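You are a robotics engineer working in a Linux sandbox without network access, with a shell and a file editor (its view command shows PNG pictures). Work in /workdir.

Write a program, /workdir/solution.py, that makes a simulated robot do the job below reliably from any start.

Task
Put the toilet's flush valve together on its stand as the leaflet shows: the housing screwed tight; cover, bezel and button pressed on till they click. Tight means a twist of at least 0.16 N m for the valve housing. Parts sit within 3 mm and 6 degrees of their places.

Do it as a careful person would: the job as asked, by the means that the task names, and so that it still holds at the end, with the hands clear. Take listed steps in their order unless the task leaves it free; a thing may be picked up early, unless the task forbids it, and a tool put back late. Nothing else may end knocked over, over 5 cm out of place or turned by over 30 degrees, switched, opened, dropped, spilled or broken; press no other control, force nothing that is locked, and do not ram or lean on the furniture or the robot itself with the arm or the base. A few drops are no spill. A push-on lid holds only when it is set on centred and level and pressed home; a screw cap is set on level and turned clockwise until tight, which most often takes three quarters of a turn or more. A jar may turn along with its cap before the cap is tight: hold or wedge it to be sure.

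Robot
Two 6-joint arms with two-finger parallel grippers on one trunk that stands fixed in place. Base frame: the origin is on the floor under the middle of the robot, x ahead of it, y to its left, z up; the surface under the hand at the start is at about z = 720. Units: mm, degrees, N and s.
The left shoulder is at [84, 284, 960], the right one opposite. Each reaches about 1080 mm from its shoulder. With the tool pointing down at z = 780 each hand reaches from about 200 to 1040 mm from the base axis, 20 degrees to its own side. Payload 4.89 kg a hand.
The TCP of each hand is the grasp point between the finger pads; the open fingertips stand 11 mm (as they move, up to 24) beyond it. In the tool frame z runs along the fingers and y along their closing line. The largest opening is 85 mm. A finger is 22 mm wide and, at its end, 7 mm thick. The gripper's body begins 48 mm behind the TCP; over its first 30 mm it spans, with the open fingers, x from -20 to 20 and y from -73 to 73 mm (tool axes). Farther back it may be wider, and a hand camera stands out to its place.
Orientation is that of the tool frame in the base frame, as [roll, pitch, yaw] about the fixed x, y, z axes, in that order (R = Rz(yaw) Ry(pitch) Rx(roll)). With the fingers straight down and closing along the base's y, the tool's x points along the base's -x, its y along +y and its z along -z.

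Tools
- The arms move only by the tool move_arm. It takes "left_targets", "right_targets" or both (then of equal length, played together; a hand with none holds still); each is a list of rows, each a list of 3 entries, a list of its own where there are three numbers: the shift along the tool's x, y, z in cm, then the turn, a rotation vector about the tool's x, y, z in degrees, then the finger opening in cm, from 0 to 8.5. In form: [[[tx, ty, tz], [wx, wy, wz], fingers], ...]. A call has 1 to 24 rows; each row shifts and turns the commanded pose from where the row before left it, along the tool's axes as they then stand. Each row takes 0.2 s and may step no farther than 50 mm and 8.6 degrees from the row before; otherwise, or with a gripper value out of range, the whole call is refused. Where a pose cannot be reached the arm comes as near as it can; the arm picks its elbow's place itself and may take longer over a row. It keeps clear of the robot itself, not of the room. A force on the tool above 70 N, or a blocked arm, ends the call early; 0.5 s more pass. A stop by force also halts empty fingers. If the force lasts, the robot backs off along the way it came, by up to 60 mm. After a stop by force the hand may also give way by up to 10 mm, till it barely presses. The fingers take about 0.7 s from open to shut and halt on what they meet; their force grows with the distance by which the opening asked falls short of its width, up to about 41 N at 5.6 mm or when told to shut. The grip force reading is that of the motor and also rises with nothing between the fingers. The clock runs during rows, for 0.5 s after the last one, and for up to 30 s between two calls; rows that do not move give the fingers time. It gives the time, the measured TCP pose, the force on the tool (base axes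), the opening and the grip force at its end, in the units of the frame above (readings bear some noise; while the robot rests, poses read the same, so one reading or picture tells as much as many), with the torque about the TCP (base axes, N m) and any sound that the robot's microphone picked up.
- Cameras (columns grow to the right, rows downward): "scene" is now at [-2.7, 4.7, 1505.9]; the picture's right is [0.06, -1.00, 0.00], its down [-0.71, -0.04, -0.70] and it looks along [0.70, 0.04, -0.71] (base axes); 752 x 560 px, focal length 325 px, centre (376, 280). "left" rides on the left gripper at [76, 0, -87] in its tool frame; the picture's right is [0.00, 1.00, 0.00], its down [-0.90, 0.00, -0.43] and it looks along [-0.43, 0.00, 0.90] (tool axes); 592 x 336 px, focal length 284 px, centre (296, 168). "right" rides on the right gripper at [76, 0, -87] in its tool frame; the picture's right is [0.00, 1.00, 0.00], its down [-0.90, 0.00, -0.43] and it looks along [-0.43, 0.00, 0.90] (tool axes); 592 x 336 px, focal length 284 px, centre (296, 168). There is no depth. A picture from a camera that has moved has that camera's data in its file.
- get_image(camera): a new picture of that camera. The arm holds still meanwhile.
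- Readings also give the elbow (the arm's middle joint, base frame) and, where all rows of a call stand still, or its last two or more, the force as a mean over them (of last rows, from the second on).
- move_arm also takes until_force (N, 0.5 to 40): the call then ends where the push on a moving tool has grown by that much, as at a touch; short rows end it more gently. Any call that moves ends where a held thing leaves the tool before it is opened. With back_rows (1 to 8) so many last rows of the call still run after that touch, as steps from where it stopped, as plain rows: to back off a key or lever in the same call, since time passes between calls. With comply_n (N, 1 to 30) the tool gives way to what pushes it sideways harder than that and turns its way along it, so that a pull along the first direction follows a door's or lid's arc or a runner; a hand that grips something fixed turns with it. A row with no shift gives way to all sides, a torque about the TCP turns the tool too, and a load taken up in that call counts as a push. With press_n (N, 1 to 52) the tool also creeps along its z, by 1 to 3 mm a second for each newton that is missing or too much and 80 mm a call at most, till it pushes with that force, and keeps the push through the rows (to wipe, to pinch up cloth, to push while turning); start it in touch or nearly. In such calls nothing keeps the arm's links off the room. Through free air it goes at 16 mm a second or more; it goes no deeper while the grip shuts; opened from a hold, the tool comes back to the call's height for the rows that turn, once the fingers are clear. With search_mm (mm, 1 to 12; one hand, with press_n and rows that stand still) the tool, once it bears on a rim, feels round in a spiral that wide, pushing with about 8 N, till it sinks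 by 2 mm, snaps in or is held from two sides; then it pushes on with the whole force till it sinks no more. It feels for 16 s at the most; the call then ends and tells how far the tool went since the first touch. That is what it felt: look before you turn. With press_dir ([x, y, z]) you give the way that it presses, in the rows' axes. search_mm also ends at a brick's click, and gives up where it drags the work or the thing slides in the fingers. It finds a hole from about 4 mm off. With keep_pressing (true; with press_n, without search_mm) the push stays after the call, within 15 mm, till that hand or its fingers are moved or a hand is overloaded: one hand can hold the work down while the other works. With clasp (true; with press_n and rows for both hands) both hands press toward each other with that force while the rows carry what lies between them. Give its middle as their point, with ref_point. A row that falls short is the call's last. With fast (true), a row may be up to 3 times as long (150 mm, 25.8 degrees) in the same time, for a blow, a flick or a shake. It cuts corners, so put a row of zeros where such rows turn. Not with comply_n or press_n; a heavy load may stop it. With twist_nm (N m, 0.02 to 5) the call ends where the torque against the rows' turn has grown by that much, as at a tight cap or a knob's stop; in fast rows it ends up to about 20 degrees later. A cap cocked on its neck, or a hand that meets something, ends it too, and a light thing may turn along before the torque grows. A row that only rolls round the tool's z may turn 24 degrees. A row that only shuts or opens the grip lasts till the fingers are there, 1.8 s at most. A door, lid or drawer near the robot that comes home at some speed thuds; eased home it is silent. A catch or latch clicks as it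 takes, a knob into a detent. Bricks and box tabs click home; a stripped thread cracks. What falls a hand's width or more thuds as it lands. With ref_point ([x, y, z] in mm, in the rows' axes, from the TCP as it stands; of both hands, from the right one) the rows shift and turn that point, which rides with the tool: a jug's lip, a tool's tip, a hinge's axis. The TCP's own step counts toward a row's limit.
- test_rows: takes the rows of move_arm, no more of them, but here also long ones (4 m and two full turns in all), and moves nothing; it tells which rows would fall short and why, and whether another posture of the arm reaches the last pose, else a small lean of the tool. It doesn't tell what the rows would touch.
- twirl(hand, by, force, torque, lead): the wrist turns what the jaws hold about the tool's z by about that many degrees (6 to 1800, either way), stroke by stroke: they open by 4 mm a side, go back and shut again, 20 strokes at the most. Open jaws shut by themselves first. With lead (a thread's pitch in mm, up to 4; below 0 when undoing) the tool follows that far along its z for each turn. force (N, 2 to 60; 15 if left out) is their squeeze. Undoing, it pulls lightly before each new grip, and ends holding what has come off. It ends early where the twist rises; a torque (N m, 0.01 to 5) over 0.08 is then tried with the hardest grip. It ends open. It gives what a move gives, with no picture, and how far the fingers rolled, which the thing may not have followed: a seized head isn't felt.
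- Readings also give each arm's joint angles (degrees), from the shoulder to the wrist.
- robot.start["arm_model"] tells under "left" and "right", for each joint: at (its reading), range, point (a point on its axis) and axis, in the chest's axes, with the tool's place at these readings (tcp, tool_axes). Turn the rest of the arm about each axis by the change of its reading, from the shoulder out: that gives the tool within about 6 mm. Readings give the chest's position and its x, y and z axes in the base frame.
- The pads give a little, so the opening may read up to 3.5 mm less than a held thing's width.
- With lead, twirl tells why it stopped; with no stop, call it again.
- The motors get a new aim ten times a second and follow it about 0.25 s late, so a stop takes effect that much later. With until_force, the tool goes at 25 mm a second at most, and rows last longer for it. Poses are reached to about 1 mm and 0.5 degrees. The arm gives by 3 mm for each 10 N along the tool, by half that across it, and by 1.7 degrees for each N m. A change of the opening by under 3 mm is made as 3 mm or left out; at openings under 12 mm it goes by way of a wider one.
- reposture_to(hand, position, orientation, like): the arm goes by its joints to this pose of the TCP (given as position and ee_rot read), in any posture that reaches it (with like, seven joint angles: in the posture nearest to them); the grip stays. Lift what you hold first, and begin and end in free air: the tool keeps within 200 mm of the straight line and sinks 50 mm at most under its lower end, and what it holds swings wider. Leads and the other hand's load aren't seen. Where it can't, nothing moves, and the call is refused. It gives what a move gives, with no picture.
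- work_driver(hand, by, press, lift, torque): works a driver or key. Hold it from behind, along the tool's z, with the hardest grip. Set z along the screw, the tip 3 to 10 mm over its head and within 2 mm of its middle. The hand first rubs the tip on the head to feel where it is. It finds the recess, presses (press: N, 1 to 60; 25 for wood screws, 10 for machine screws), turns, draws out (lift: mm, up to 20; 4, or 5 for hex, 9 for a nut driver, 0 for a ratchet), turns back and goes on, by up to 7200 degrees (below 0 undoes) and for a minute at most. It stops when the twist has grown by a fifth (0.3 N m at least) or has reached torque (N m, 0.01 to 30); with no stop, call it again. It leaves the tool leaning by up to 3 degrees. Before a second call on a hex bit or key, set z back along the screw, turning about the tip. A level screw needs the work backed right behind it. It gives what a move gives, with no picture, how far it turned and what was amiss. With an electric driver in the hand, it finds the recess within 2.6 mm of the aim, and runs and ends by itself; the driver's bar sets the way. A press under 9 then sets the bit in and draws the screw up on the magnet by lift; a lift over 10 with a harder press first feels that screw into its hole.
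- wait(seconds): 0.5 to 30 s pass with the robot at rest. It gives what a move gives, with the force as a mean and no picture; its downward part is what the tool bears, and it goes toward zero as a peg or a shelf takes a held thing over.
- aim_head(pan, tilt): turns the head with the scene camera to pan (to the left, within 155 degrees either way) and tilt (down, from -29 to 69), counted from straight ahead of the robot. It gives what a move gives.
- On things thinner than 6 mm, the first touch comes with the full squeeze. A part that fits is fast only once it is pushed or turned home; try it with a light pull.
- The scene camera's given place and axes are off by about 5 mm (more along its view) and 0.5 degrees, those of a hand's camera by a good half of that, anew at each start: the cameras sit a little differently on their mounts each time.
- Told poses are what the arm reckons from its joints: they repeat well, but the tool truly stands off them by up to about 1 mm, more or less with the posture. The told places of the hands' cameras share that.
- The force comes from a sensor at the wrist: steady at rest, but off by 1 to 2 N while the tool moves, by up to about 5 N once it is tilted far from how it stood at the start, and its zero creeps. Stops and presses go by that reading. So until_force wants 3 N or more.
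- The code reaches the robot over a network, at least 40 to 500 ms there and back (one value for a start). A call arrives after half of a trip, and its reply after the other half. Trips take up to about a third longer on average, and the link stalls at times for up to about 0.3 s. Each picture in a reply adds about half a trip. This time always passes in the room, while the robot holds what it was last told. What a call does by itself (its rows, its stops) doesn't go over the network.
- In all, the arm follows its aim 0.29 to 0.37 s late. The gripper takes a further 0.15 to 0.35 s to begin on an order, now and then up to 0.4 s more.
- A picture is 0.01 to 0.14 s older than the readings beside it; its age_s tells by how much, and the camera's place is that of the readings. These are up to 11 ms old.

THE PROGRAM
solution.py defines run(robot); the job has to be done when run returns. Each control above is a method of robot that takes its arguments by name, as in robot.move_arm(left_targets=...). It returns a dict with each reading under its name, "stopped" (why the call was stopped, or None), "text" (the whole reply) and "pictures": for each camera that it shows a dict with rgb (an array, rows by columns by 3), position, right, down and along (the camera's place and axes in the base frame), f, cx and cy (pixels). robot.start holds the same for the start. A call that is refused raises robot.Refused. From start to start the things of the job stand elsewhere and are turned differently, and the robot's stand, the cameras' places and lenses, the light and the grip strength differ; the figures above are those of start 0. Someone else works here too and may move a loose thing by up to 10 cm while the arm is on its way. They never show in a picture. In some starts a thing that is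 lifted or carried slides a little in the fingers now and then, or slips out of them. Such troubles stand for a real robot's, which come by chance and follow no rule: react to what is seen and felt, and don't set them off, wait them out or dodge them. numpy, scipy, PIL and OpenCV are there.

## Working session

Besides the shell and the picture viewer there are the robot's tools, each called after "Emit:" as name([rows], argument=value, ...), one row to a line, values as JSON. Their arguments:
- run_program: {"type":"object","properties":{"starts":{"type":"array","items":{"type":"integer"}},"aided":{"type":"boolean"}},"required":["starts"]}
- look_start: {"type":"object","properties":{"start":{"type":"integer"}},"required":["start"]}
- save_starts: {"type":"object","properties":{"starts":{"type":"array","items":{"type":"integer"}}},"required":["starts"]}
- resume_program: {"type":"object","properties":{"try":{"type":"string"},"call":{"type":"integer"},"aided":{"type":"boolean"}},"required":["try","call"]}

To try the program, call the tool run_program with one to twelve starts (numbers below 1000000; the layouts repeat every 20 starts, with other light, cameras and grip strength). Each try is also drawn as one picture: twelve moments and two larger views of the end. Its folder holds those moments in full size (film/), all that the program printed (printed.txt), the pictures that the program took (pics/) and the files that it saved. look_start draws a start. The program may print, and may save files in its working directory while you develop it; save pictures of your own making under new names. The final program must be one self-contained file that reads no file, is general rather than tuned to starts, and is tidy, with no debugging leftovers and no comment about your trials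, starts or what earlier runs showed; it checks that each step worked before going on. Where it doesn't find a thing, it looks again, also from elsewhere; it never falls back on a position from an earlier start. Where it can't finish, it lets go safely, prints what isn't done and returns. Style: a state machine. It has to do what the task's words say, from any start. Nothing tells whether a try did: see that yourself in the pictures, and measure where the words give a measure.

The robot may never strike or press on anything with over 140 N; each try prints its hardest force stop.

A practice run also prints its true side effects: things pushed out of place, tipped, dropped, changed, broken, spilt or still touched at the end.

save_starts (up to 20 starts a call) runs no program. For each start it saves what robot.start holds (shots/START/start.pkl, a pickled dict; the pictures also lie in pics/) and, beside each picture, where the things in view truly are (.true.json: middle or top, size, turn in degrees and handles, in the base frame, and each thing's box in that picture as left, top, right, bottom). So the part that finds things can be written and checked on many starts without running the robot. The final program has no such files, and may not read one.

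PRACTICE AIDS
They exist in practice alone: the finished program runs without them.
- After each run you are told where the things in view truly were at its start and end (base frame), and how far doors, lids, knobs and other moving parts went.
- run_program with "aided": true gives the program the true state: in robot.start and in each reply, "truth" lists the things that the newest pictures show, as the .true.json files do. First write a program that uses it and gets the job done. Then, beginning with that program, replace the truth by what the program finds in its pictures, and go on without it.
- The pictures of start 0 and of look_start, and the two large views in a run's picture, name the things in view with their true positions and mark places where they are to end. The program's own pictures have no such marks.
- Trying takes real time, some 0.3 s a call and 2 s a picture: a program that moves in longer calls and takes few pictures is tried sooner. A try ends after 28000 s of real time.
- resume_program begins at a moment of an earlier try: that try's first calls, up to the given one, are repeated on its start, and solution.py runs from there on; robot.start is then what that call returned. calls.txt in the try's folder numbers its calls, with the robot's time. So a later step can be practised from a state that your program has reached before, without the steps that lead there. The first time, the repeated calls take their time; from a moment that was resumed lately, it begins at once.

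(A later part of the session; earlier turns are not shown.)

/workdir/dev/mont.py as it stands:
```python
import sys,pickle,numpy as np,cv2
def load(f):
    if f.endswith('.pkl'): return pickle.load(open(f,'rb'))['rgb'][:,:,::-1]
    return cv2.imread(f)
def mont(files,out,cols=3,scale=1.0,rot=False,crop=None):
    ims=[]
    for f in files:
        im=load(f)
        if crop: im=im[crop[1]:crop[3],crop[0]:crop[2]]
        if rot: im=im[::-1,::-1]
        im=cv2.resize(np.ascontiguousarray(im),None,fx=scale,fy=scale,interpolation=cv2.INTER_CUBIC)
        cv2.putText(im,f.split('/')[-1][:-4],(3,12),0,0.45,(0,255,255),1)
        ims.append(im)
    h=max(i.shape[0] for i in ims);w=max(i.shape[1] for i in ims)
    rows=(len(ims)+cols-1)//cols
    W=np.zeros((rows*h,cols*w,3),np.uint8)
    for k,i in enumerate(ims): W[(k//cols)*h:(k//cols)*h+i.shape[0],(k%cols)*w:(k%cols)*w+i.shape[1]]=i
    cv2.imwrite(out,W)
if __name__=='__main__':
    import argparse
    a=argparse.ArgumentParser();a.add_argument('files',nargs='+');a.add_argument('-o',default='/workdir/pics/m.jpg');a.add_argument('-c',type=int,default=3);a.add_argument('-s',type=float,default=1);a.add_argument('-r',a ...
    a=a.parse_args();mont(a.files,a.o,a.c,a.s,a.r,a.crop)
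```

```bash
cd /workdir && cut -c1-250 runs/017_start0/printed.txt | head -60; ls runs/017_start0/film
```

```text
 258.0 offset p [690.3 122.6 910. ] yaw -0.2 lean [-0.1  0.1] F [-0.1 -0.5  0.3] T [ 0.06 -0.02  0.01] w 60.0 gf 39.9 {}
 263.2 touch p [689.9 122.5 850.3] yaw -0.2 lean [-0.1  0.1] F [-0.9 -0.5  1. ] T [ 0.03 -0.03  0.  ] w 60.0 gf 40.1 {'stopped': "stopped in row 23 (right hand): the force on the tool changed by as much as was asked; the commanded pose now lies on th
     []
 280.5 search p [682.3 122.5 845.2] yaw -1.0 lean [-0.92 -1.28] F [ 4.7 -4.3 10.8] T [-0.08 -0.2  -0.02] w 60.0 gf 40.1 {'the right tool went since the first touch': [-7.6, 0.3, -4.5]}
     []
['the right tool went since the first touch: [-7.6, 0.3, -4.5]']
 281.8 still p [682.1 122.6 845.2] yaw -0.9 lean [-0.92 -1.29] F [ 4.7 -4.2 10.9] T [-0.09 -0.14 -0.01] w 60.0 gf 40.8 {}
 283.0 touch p [683.  122.3 845.4] yaw -1.0 lean [-0.83 -1.49] F [ 1.3 -1.9  3.4] T [ 0.04 -0.03  0.  ] w 60.0 gf 40.0 {'stopped': "stopped in row 3 (right hand): the force on the tool changed by as much as was asked; the commanded pose now lies on t
     []
 284.5 open p [683.1 122.1 844. ] yaw -1.0 lean [-0.83 -1.49] F [ 0.5 -0.5  0.8] T [0.09 0.07 0.  ] w 80.0 gf 0.1 {}
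 288.2 ready p [685.7 119.9 878.9] yaw 0.1 lean [0.1 0.2] F [ 0.2 -0.1  0.8] T [0.03 0.03 0.01] w 35.5 gf 0.0 {}
     []
 290.3 touch p [686.  120.2 870.1] yaw 0.1 lean [0.1 0.1] F [-0.2 -0.5  1.3] T [ 0.05 -0.02  0.02] w 35.5 gf 0.0 {'stopped': "stopped in row 7 (right hand): the force on the tool changed by as much as was asked; the commanded pose now lies on the row
   tip 846.8283196240027 []
 292.0 press 20 p [685.9 120.3 868.7] yaw 0.1 lean [0. 0.] F [-2.  -2.3 18.2] T [-0.14  0.22  0.01] w 36.5 gf 2.4 {'heard': 'snap'}
     [] [[685.0, 121.0, 821.0], -101.0, 1, [765.0, 877.0]]
 294.3 press 35 p [686.3 120.8 868.7] yaw 0.1 lean [-0.1 -0. ] F [-2.5 -3.5 34.9] T [-0.17  0.31  0.01] w 35.2 gf 11.7 {}
     [] [[686.0, 121.0, 821.0], -101.0, 1, [765.0, 877.0]]
 296.1 press 50 p [687.1 120.9 868.6] yaw 0.1 lean [ 0.  -0.1] F [-5.3 -3.8 50.5] T [-0.26  0.46 -0.01] w 35.2 gf 11.9 {}
     [] [[686.0, 121.0, 821.0], -101.0, 1, [765.0, 877.0]]
 297.7 wait p [687.2 120.9 868.6] yaw 0.1 lean [ 0.  -0.1] F [-4.9 -3.9 50.5] T [-0.23  0.49 -0.03] w 35.2 gf 12.3 {}
 299.0 still p [687.2 120.9 868.6] yaw -0.0 lean [ 0.  -0.1] F [-4.9 -3.7 50.6] T [-0.25  0.47 -0.06] w 35.2 gf 11.9 {}
 299.9 up 6 p [686.7 121.3 868.8] yaw 0.0 lean [ 0.2 -0.4] F [-2.7 -1.9 39.1] T [-0.18  0.31 -0.03] w 33.6 gf 5.9 {}
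 300.8 up 6 p [686.8 121.4 868.9] yaw 0.0 lean [ 0.2 -0.3] F [-1.9 -0.6 29.5] T [-0.06  0.2  -0.02] w 33.3 gf 3.6 {}
 301.7 up 6 p [686.6 121.4 869.1] yaw 0.0 lean [ 0.1 -0.2] F [-0.4  0.8 18.7] T [ 0.01  0.09 -0.01] w 32.8 gf 2.9 {}
 302.6 up 12 p [685.2 119.9 871.4] yaw 0.0 lean [0.1 0. ] F [1.  0.  0.4] T [0.01 0.15 0.  ] w 35.5 gf 0.0 {'stopped': 'stopped in row 1 (right hand): the held thing left the tool; the commanded pose is now the measured one', 'stopped in row 1 (right
 304.0 touch p [685.3 120.1 868.7] yaw 0.0 lean [0. 0.] F [0.1 0.  1.5] T [0.02 0.   0.  ] w 36.5 gf 0.1 {'stopped': "stopped in row 4 (right hand): the force on the tool changed by as much as was asked; the commanded pose now lies on the row's line,
   tip 845.5403958010829 []
bezel seen [660.83 -36.34 729.  ] [-0.17 -0.34 -0.  ] 0.6518218623481782
 312.0 down p [660.1 -37.3 763.1] yaw -0.0 lean [-0.2  0. ] F [0.8 0.  1.1] T [0.   0.11 0.01] w 72.3 gf 0.1 {}
 314.3 grip p [661.1 -37.2 763.2] yaw 0.0 lean [0.3 0. ] F [ 0.1 -0.1  0.7] T [0.03 0.01 0.01] w 52.0 gf 40.0 {}
bezel gripped [-1.05 -0.79 34.78] 0.7363636363636363
 318.7 offset p [683.  121.4 917.5] yaw 0.0 lean [-0.1  0.1] F [ 0.2 -0.7  0.4] T [ 0.11  0.02 -0.01] w 52.0 gf 40.1 {}
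 321.1 touch p [683.9 121.2 902.1] yaw -0.0 lean [-0.1 -0.1] F [ 0.  -0.7  1.6] T [ 0.1  -0.02  0.01] w 52.0 gf 40.1 {'stopped': "stopped in row 8 (right hand): the force on the tool changed by as much as was asked; the commanded pose now lies on the
     [[684.0, 121.0, 881.0], -90.0, 1, [868.0, 894.0]]
 338.4 search p [682.8 126.1 902. ] yaw -0.0 lean [-0.5 -0.2] F [ 0.3 -3.9  8.5] T [-0.15  0.   -0.01] w 52.0 gf 39.3 {'the right tool went since the first touch': [-0.4, 5.1, 0.1]}
     [[683.0, 126.0, 881.0], -90.0, 1, [867.0, 895.0]]
['the right tool went since the first touch: [-0.4, 5.1, 0.1]']
 339.7 still p [683.1 125.9 901.8] yaw -0.0 lean [-0.5 -0.2] F [ 0.4 -3.9  8.5] T [-0.14 -0.01  0.01] w 52.0 gf 40.5 {}
 341.0 touch p [683.  125.7 902. ] yaw -0.1 lean [-0.5 -0.3] F [ 0.9 -1.5  2.2] T [-0.05  0.07  0.01] w 52.0 gf 39.8 {'stopped': "stopped in row 3 (right hand): the force on the tool changed by as much as was asked; the commanded pose now lies on the
     [[683.0, 126.0, 881.0], -90.0, 1, [867.0, 895.0]]
 348.5 floor p [686.  119.9 906.9] yaw -0.1 lean [-0.  -0.2] F [-0.2 -0.6  1.4] T [ 0.08 -0.01  0.01] w 0.0 gf 31.2 {'stopped': "stopped in row 8 (right hand): the force on the tool changed by as much as was asked; the commanded pose now lies on the 
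   tip 882.5652700630476
 350.2 press 20 p [686.1 120.4 906.2] yaw -0.1 lean [ 0.3 -0.5] F [-0.2 -0.5 20.4] T [0.1  0.06 0.01] w 0.0 gf 30.8 {}
     [[685.0, 121.0, 880.0], -98.0, 0, [867.0, 893.0]] [[685.0, 121.0, 820.0], -96.0, 0, [765.0, 876.0]]
 351.9 press 35 p [686.4 120.6 905. ] yaw -0.1 lean [ 0.5 -0.7] F [-1.1 -1.3 34.5] T [0.03 0.24 0.02] w 0.0 gf 30.7 {'heard': 'snap'}
     [[685.0, 121.0, 879.0], -98.0, 0, [866.0, 892.0]] [[685.0, 121.0, 820.0], -96.0, 0, [765.0, 876.0]]
 353.6 press 50 p [686.8 120.9 904.8] yaw -0.1 lean [ 0.6 -0.7] F [-3.2 -3.5 50.6] T [0.01 0.43 0.02] w 0.0 gf 30.8 {}
     [[686.0, 122.0, 879.0], -98.0, 0, [866.0, 892.0]] [[686.0, 122.0, 820.0], -96.0, 0, [764.0, 876.0]]
 354.5 up 45 p [685.6 120.5 921.6] yaw -0.1 lean [-0.1  0. ] F [0.  0.2 0.6] T [-0.03  0.   -0.02] w 0.0 gf 30.0 {}
button seen [725.32 -96.55 729.  ] [ 0.32 -0.55 -0.  ] 0.7391304347826086
 362.8 down p [725.3 -96.5 763.7] yaw -0.2 lean [-0.2  0.1] F [ 0.7 -0.7  0.5] T [ 0.09  0.09 -0.01] w 60.5 gf 0.0 {}
 365.1 grip p [725.2 -96.6 763.9] yaw 0.2 lean [ 0.2 -0.3] F [ 0.4 -0.6  3.3] T [-0.01  0.1   0.01] w 40.0 gf 39.8 {}
button gripped [-0.29 -0.31 35.05] 0.7622377622377622
 369.9 offset p [686.  117.7 935. ] yaw 0.2 lean [ 0.  -0.2] F [ 0.2 -0.1  0.3] T [0.   0.03 0.01] w 40.0 gf 40.2 {}
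 371.7 touch p [686.2 117.8 926.9] yaw 0.2 lean [ 0.  -0.2] F [0.5 0.1 1.6] T [-0.03  0.08  0.  ] w 40.0 gf 39.7 {'stopped': "stopped in row 6 (right hand): the force on the tool changed by as much as was asked; the commanded pose now lies on the row
     [[686.0, 118.0, 902.0], -90.0, 0, [892.0, 911.0]]
 389.0 search p [686.2 126.5 926.1] yaw -0.2 lean [ 0.9 -0.4] F [ 1.1 -1.4  8. ] T [ 0.18 -0.07  0.01] w 40.0 gf 40.0 {'the right tool went since the first touch': [-0.2, 9.0, -0.8]}
     [[686.0, 127.0, 901.0], -90.0, 3, [890.0, 912.0]]
['the right tool went since the first touch: [-0.2, 9.0, -0.8]']
00_206s.png
01_217s.png
02_234s.png
03_248s.png
04_263s.png
05_280s.png
06_312s.png
07_338s.png
08_357s.png
09_389s.png
10_410s.png
11_415s.png
```

```bash
cd /workdir && cat dev/e8.py | head -50; echo ------; cat dev/e9.py; echo -----; grep -n "screw\|stroke\|turn" runs/014_start0/printed.txt | cut -c1-200 | head -70
```

```text
def yaws(H):
    T = things(H.last); return [T[k]['yaw'] for k in ('valve housing', 'valve seat', 'valve stand')], T['valve housing']['foot_top_z'], T['valve piston']['foot_top_z']
def run(robot):
    H = Hand(robot, 'right'); H.mount = np.array([-2.337,0.843,-8.701,0.405,0.077,0.094]); H.stand = np.array([685.15,119.39,720.]); H.w = 75
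    H.rel(still=1); H.say('start')
    H.rel([0, 0, -15], n=15, until_force=4); H.say('palm'); H.rel(still=2); H.say('palm')
    H.go([685, 120.2, 840], 120, still=1); H.go([685, 120.2, 831.5], 120, still=1); H.say('at')
    H.rel(w=0, still=2); H.say('grip')
    H.rel(rz=40, n=4, press_n=8, still=1); H.say('turn'); print(yaws(H))
    for k in range(14):
        H.rel(rz=3, n=1, still=2); H.say('step'); print(yaws(H))
    H.rel(w=75, still=3); H.say('open'); print(yaws(H))
    H.go([H.p[0], H.p[1], 915], 0, w=85, still=1); view(H, 'done_housing')
------
PLAN.update(float=('left', 44, 20, 800, 879), cover=('right', 60, 8, 806, 879), ring=('left', 38, 2, 840, 879), bezel=('right', 52, 13, 856, 879), button=('right', 40, 12, 872, 896))
def run(robot):
    L = Hand(robot, 'left'); L.mount = np.array([-0.974, -0.461, 3.582, 0.248, -0.105, -0.023]); L.stand = np.array([684.9, 120.26, 720.])
    Rr = Hand(robot, 'right'); Rr.mount = np.array([-2.337,0.843,-8.701,0.405,0.077,0.094]); Rr.stand = np.array([685.4,119.5,720.])
    T = {'valve float': dict(centre=[775, 390], foot_top_z=[729]), 'spacer ring': dict(centre=[670, 390], foot_top_z=[729]), 'valve cover': dict(centre=[661, -164], foot_top_z=[729]),
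         'button bezel': dict(centre=[661, -36], foot_top_z=[729]), 'flush button': dict(centre=[725, -96], foot_top_z=[729])}
    Rr.rel(still=1); L.last = Rr.last
    cur = Rr; Hs = dict(left=L, right=Rr)
    for n in ('float', 'cover', 'ring', 'bezel', 'button'):
        H = Hs[PLAN[n][0]]
        if H is not cur: park(cur, cur.stand); H.last = cur.last; cur = H
        hold = fetch(robot, H, n, T)
        bring(H, n, hold)
        view(H, 'set_' + n)
        if n in ('cover', 'bezel', 'button'):
            for f in (5, 10, 15, 20, 25, 30, 35, 40, 45):
                r = H.call([[[0,0,0],[0,0,0],H.w/10]] * 6, press_n=f); H.say('press %d' % f); print('    ', v_truth(H, n), v_truth(H, 'piston'))
                if 'click' in r['text']: print(r['text']); print({k: v for k, v in r.items() if k not in ('text', 'pictures', 'truth')}); break
            view(H, 'pressed_' + n)
        H.rel(w=min(85, PLAN[n][1] + 20), still=3); H.say('open'); print('   ', v_truth(H, n))
        H.go([H.p[0], H.p[1], max(H.p[2] + 40, 915)], 0, w=85, still=1); view(H, 'done_' + n)
    H.go([H.p[0] + 40, H.p[1], 940], 0, still=1); view(H, 'side0')
    H.go([H.p[0] + 80, H.p[1], 900], 0, still=1); view(H, 'side1')
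-----
6: 185.3 turn p [685.6 120.2 831.3] yaw 79.7 lean [ 0.3  -0.05] F [-1.6 -1.7  8.1] T [-0.01 -0.07  0.12] w 57.6 gf 40.7 {}
```

View /workdir/runs/017_start0/film/06_312s.png

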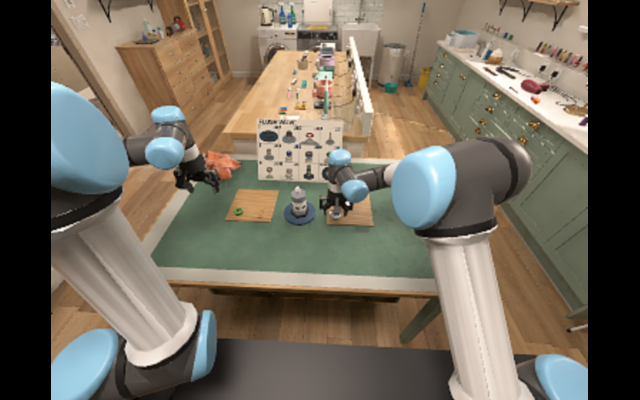

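```bash
cd /workdir && cat dev/e7.py; cut -c1-200 runs/014_start0/printed.txt | head -40; echo; tail -45 runs/013_start0/printed.txt | cut -c1-220
```

```text
def run(robot):
    T = things(robot.start)
    L = Hand(robot, 'left'); L.mount = np.array([-0.974, -0.461, 3.582, 0.248, -0.105, -0.023]); L.stand = np.array([684.66, 120.26, 720.])
    Rr = Hand(robot, 'right'); Rr.mount = np.array([-2.337,0.843,-8.701,0.405,0.077,0.094]); Rr.stand = np.array([685.15,119.39,720.])
    T0 = {'valve piston': dict(centre=[0,0,0])}
    H = L
    p = np.array([670, 290.2, 737.])
    H.go([p[0], p[1], p[2] + 45], 0, w=66, still=1)
    v = view(H, 'look_seal'); p, R, s = fit(v, SHAPES['seal'], p); print('seen', p, s)
    H.go([p[0], p[1] + 17, p[2] + 40], 0, w=19, still=2)
    exact(H, np.array([p[0], p[1] + 17, p[2] + 1.2 + tip_reach(12)]))
    H.rel(w=6, still=3); off = p - H.p
    H.go([H.p[0], H.p[1], 830], 0, step=15, still=1); view(H, 'held_seal')
    seat = np.array([684.3, 120.3, 0.])
    H.go(seat + [0, 0, 800] - off, 0)
    exact(H, seat + [0, 0, 785] - off)
    H.rel([0, 0, -10], n=5, until_force=4); print('  touch', H.p + off, v_truth(H, 'seal'))
    H.rel(w=18, still=3); H.rel([0, 0, 25]); print('  left', v_truth(H, 'seal'))
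    H.go([684, 120, 830], 0, w=85, still=1); view(H, 'done_seal')
    park(L, L.stand); H = Rr
    H.go([760, -100, 930], 0, still=1); r = robot.get_image(camera='right'); T = things(r); print(list(T))
    for n in ('piston', 'housing'):
        hold = fetch(robot, H, n, T)
        bring(H, n, hold)
        if n != 'housing': leave(H, n); print('  seal', v_truth(H, 'seal'))
    view(H, 'set_housing')
    H.rel(w=75, still=3); H.go([H.p[0], H.p[1], 838], 120, still=1)
    for k in range(4):
        H.rel(w=0, still=2); H.say('grip')
        r = H.rel(rz=240, n=16, press_n=8, twist_nm=0.25); H.say('turn'); print('    ', v_truth(H, 'housing'), things(H.last)['valve stand']['yaw'], things(H.last).get('valve seat', {}).get('yaw'))
        print(r['text'])
        if r['stopped']: break
        H.rel(w=75, still=3); H.go([H.p[0], H.p[1], 838], 120, still=1)
    H.last = robot.wait(seconds=0.5); H.say('wait')
    print(things(H.last))
    H.rel(w=75, still=3); H.go([H.p[0], H.p[1], 915], 0, w=85, still=1); view(H, 'done_housing')
 175.0 start p [685.1 120.5 834.8] yaw 120.0 lean [-0.14  0.04] F [ 0.  -0.2  0.1] T [0.04 0.02 0.01] w 75.5 gf 0.0 {}
 177.7 palm p [685.1 120.4 828.7] yaw 120.0 lean [-0.14  0.04] F [-0.2 -0.5  0.7] T [0.09 0.01 0.03] w 75.5 gf 0.0 {'stopped': "stopped in row 10 (right hand): the force on the tool changed by as much
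 178.9 palm p [685.1 120.4 828.7] yaw 120.0 lean [-0.14  0.04] F [ 0.1 -0.2  0.5] T [0.04 0.05 0.02] w 75.5 gf 0.0 {}
 181.1 at p [685.6 120.3 831.5] yaw 120.0 lean [0.4  0.11] F [-0.4  0.4  0.9] T [-0.05 -0.05  0.01] w 75.5 gf 0.0 {}
 183.7 grip p [685.5 120.2 831.8] yaw 120.0 lean [0.4  0.11] F [-0.4 -0.1  0.6] T [-0.01 -0.02  0.02] w 57.6 gf 40.7 {}
 185.3 turn p [685.6 120.2 831.3] yaw 79.7 lean [ 0.3  -0.05] F [-1.6 -1.7  8.1] T [-0.01 -0.07  0.12] w 57.6 gf 40.7 {}
([110.0, -92.0, -90.0], [764.0, 823.0], [766.0, 877.0])
 186.7 step p [685.6 120.2 831.3] yaw 77.0 lean [0.31 0.03] F [-1.4 -1.7  8.2] T [ 0.   -0.05  0.12] w 57.6 gf 40.7 {}
([107.0, -92.0, -90.0], [764.0, 823.0], [766.0, 877.0])
 187.9 step p [685.5 120.2 831.2] yaw 74.1 lean [ 0.26 -0.18] F [-1.9 -2.2  7.8] T [0.01 0.1  0.16] w 57.6 gf 40.6 {}
([104.0, -93.0, -90.0], [764.0, 823.0], [766.0, 877.0])
 189.2 step p [685.5 120.2 831.2] yaw 71.1 lean [ 0.16 -0.16] F [-1.9 -1.8  8.1] T [-0.03  0.1   0.22] w 57.6 gf 40.2 {}
([101.0, -93.0, -90.0], [764.0, 823.0], [766.0, 877.0])
 190.6 step p [685.5 120.2 831.2] yaw 68.3 lean [ 0.19 -0.07] F [-2.4 -1.7  8.3] T [0.   0.02 0.25] w 57.6 gf 40.1 {}
([98.0, -93.0, -90.0], [764.0, 823.0], [766.0, 877.0])
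 191.8 step p [685.5 120.2 831.2] yaw 65.2 lean [ 0.14 -0.17] F [-2.  -1.7  8. ] T [-0.01  0.06  0.28] w 57.6 gf 40.7 {}
([95.0, -93.0, -90.0], [764.0, 823.0], [766.0, 877.0])
 193.2 step p [685.5 120.2 831.1] yaw 62.3 lean [ 0.13 -0.18] F [-2.2 -2.   7.9] T [0.04 0.03 0.31] w 57.6 gf 40.7 {}
([93.0, -93.0, -90.0], [764.0, 823.0], [766.0, 877.0])
 194.4 step p [685.4 120.2 831.1] yaw 59.5 lean [ 0.04 -0.14] F [-2.5 -1.5  7.6] T [-0.02  0.03  0.31] w 57.6 gf 40.1 {}
([90.0, -93.0, -90.0], [764.0, 823.0], [766.0, 877.0])
 195.7 step p [685.7 120.1 831. ] yaw 56.4 lean [ 0.31 -0.08] F [-1.7 -2.4  7.6] T [-0.05 -0.14  0.39] w 57.3 gf 40.4 {}
([87.0, -93.0, -90.0], [764.0, 823.0], [766.0, 877.0])
 197.0 step p [685.8 120.1 830.9] yaw 54.0 lean [0.28 0.04] F [-1.2 -1.5  7.1] T [ 0.01 -0.1   0.7 ] w 56.8 gf 39.6 {}
([87.0, -93.0, -90.0], [764.0, 822.0], [766.0, 877.0])
 198.3 step p [685.4 120.4 830.5] yaw 51.2 lean [ 0.25 -0.33] F [ 0.1 -0.9  7.5] T [-0.03 -0.02  0.83] w 56.8 gf 39.2 {}
([86.0, -94.0, -91.0], [764.0, 822.0], [766.0, 877.0])
 199.6 step p [685.7 120.9 830.5] yaw 48.4 lean [0.14 0.01] F [ 0.  -0.2  5.6] T [-0.06 -0.03  0.79] w 57.3 gf 39.3 {}
([83.0, -96.0, -94.0], [764.0, 822.0], [766.0, 877.0])
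 200.9 step p [685.6 120.6 830.4] yaw 45.0 lean [0.07 0.07] F [-0.6 -0.9  5.2] T [-0.11 -0.03  0.75] w 57.3 gf 39.7 {}
([80.0, -100.0, -97.0], [764.0, 822.0], [766.0, 877.0])
 202.2 step p [685.7 120.8 830.3] yaw 42.2 lean [ 0.07 -0.07] F [-0.3 -0.6  5.9] T [-0.03  0.06  0.78] w 57.3 gf 39.3 {}
([78.0, -102.0, -99.0], [764.0, 822.0], [766.0, 877.0])
 203.5 step p [685.6 120.6 830.3] yaw 39.0 lean [0.08 0.06] F [-1.  -1.1  5.9] T [-0.07 -0.07  0.72] w 57.3 gf 39.8 {}
([75.0, -105.0, -102.0], [764.0, 822.0], [766.0, 877.0])
 205.9 open p [685.5 120.5 830.3] yaw 39.2 lean [0.08 0.06] F [-0.2 -0.3  1.1] T [ 0.04 -0.01  0.01] w 75.2 gf 0.1 {}
([75.0, -105.0, -102.0], [764.0, 822.0], [766.0, 877.0])

left_ft_force: [0.0, -0.1, -0.1]
left_ft_torque: [0.0, -0.01, 0.0]
left_width: 85.1
left_grip_force: 0.0
left_joint angles: [-17.4, 12.1, 0.0, 109.1, 121.2, 90.0, -17.6]
left_elbow: [147.0, 440.0, 1376.0]
right_position: [685.1, 119.6, 832.1]
right_ee_rot: [179.9, -0.1, 60.3]
right_ft_force: [-1.9, -1.7, 8.1]
right_ft_torque: [0.01, -0.01, 0.04]
right_width: 57.9
right_grip_force: 41.3
right_joint angles: [31.5, 54.5, 0.0, 55.4, 109.9, 90.0, 151.2]
right_elbow: [351.0, -233.2, 1207.0]
right joints allow a turn about the tool's z of: [20.0, -320.0]
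chest position: [-0.1, -0.3, 960.0]
chest axes: [[1.0, 0.0, 0.0002], [0.0, 1.0, 0.0001], [-0.0002, -0.0001, 1.0]]
head pan, tilt: [3.2, 45.5]
 176.4 grip p [685.  120.3 837.1] yaw 120.0 lean [-0.19  0.12] F [-0.7 -1.   4.4] T [ 0.03  0.07 -0.02] w 52.0 gf 40.8 {}
 178.2 turn p [685.3 120.8 836.6] yaw 59.2 lean [0.05 0.09] F [1.3 1.5 1.1] T [ 0.15 -0.03 -0.3 ] w 52.0 gf 39.6 {'stopped': 'stopped in row 6 (right hand): the torque grew by the amount asked; the commanded pose is now 
     [[685.0, 120.0, 793.0], 94.0, 0, [764.0, 822.0]] -94.0 -91.0
time_s: 178.2
left_position: [600.6, 449.4, 930.7]
left_ee_rot: [179.9, 0.1, 179.8]
left_ft_force: [0.0, -0.4, -0.4]
left_ft_torque: [0.06, 0.0, 0.0]
left_width: 85.1
left_grip_force: 0.0
left_joint angles: [-17.4, 12.1, 0.0, 109.1, 121.2, 90.0, -17.6]
left_elbow: [147.0, 440.0, 1376.0]
right_position: [685.3, 120.8, 836.6]
right_ee_rot: [179.9, 0.0, -120.8]
right_ft_force: [1.3, 1.5, 1.1]
right_ft_torque: [0.15, -0.03, -0.3]
right_width: 52.0
right_grip_force: 39.6
right_joint angles: [31.5, 54.4, 0.0, 54.7, 109.1, 89.9, -27.7]
right_elbow: [351.0, -233.2, 1207.0]
right joints allow a turn about the tool's z of: [200.0, -140.0]
chest position: [0.1, -0.1, 960.0]
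chest axes: [[1.0, 0.0, 0.0], [0.0, 1.0, -0.0001], [0.0, 0.0001, 1.0]]
head pan, tilt: [3.2, 45.5]
stopped in row 6 (right hand): the torque grew by the amount asked; the commanded pose is now the measured one
 179.2 wait p [685.3 120.7 836.6] yaw 59.3 lean [0.05 0.09] F [1.5 1.9 1. ] T [ 0.18  0.   -0.29] w 52.0 gf 39.7 {}
{'valve stand': {'name': 'valve stand', 'centre': [685.0, 120.0, 732.0], 'size': [140.0, 140.0, 24.0], 'yaw': -94.0, 'tilt': 0, 'foot_top_z': [720.0, 744.0]}, 'valve seat': {'name': 'valve seat', 'centre': [685.0, 120.0,
```

```bash
cd /workdir && python3 dev/mont.py $(for i in $(seq 0 19); do echo shots/$i/pics/000_scene.png; done) -c 4 -s 0.8 --crop 100 130 652 430 -o /workdir/pics/m.jpg && python3 - <<'E'
import json,glob
for i in range(20):
    T={}
    for s in ('left','right','scene'):
        T.update({t['name']:t for t in json.load(open(f'/workdir/shots/{i}/pics/000_{s}.true.json'))['things']})
    print(i,T['valve stand']['centre'][:2],[ (k,t['centre'],t['size']) for k,t in T.items() if not any(q in k for q in('valve','button','seal','ring','board'))])
E
```

```text
0 [685.0, 120.0] []Traceback (most recent call last):
  File "<stdin>", line 6, in <module>
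KeyError: 'size'
```

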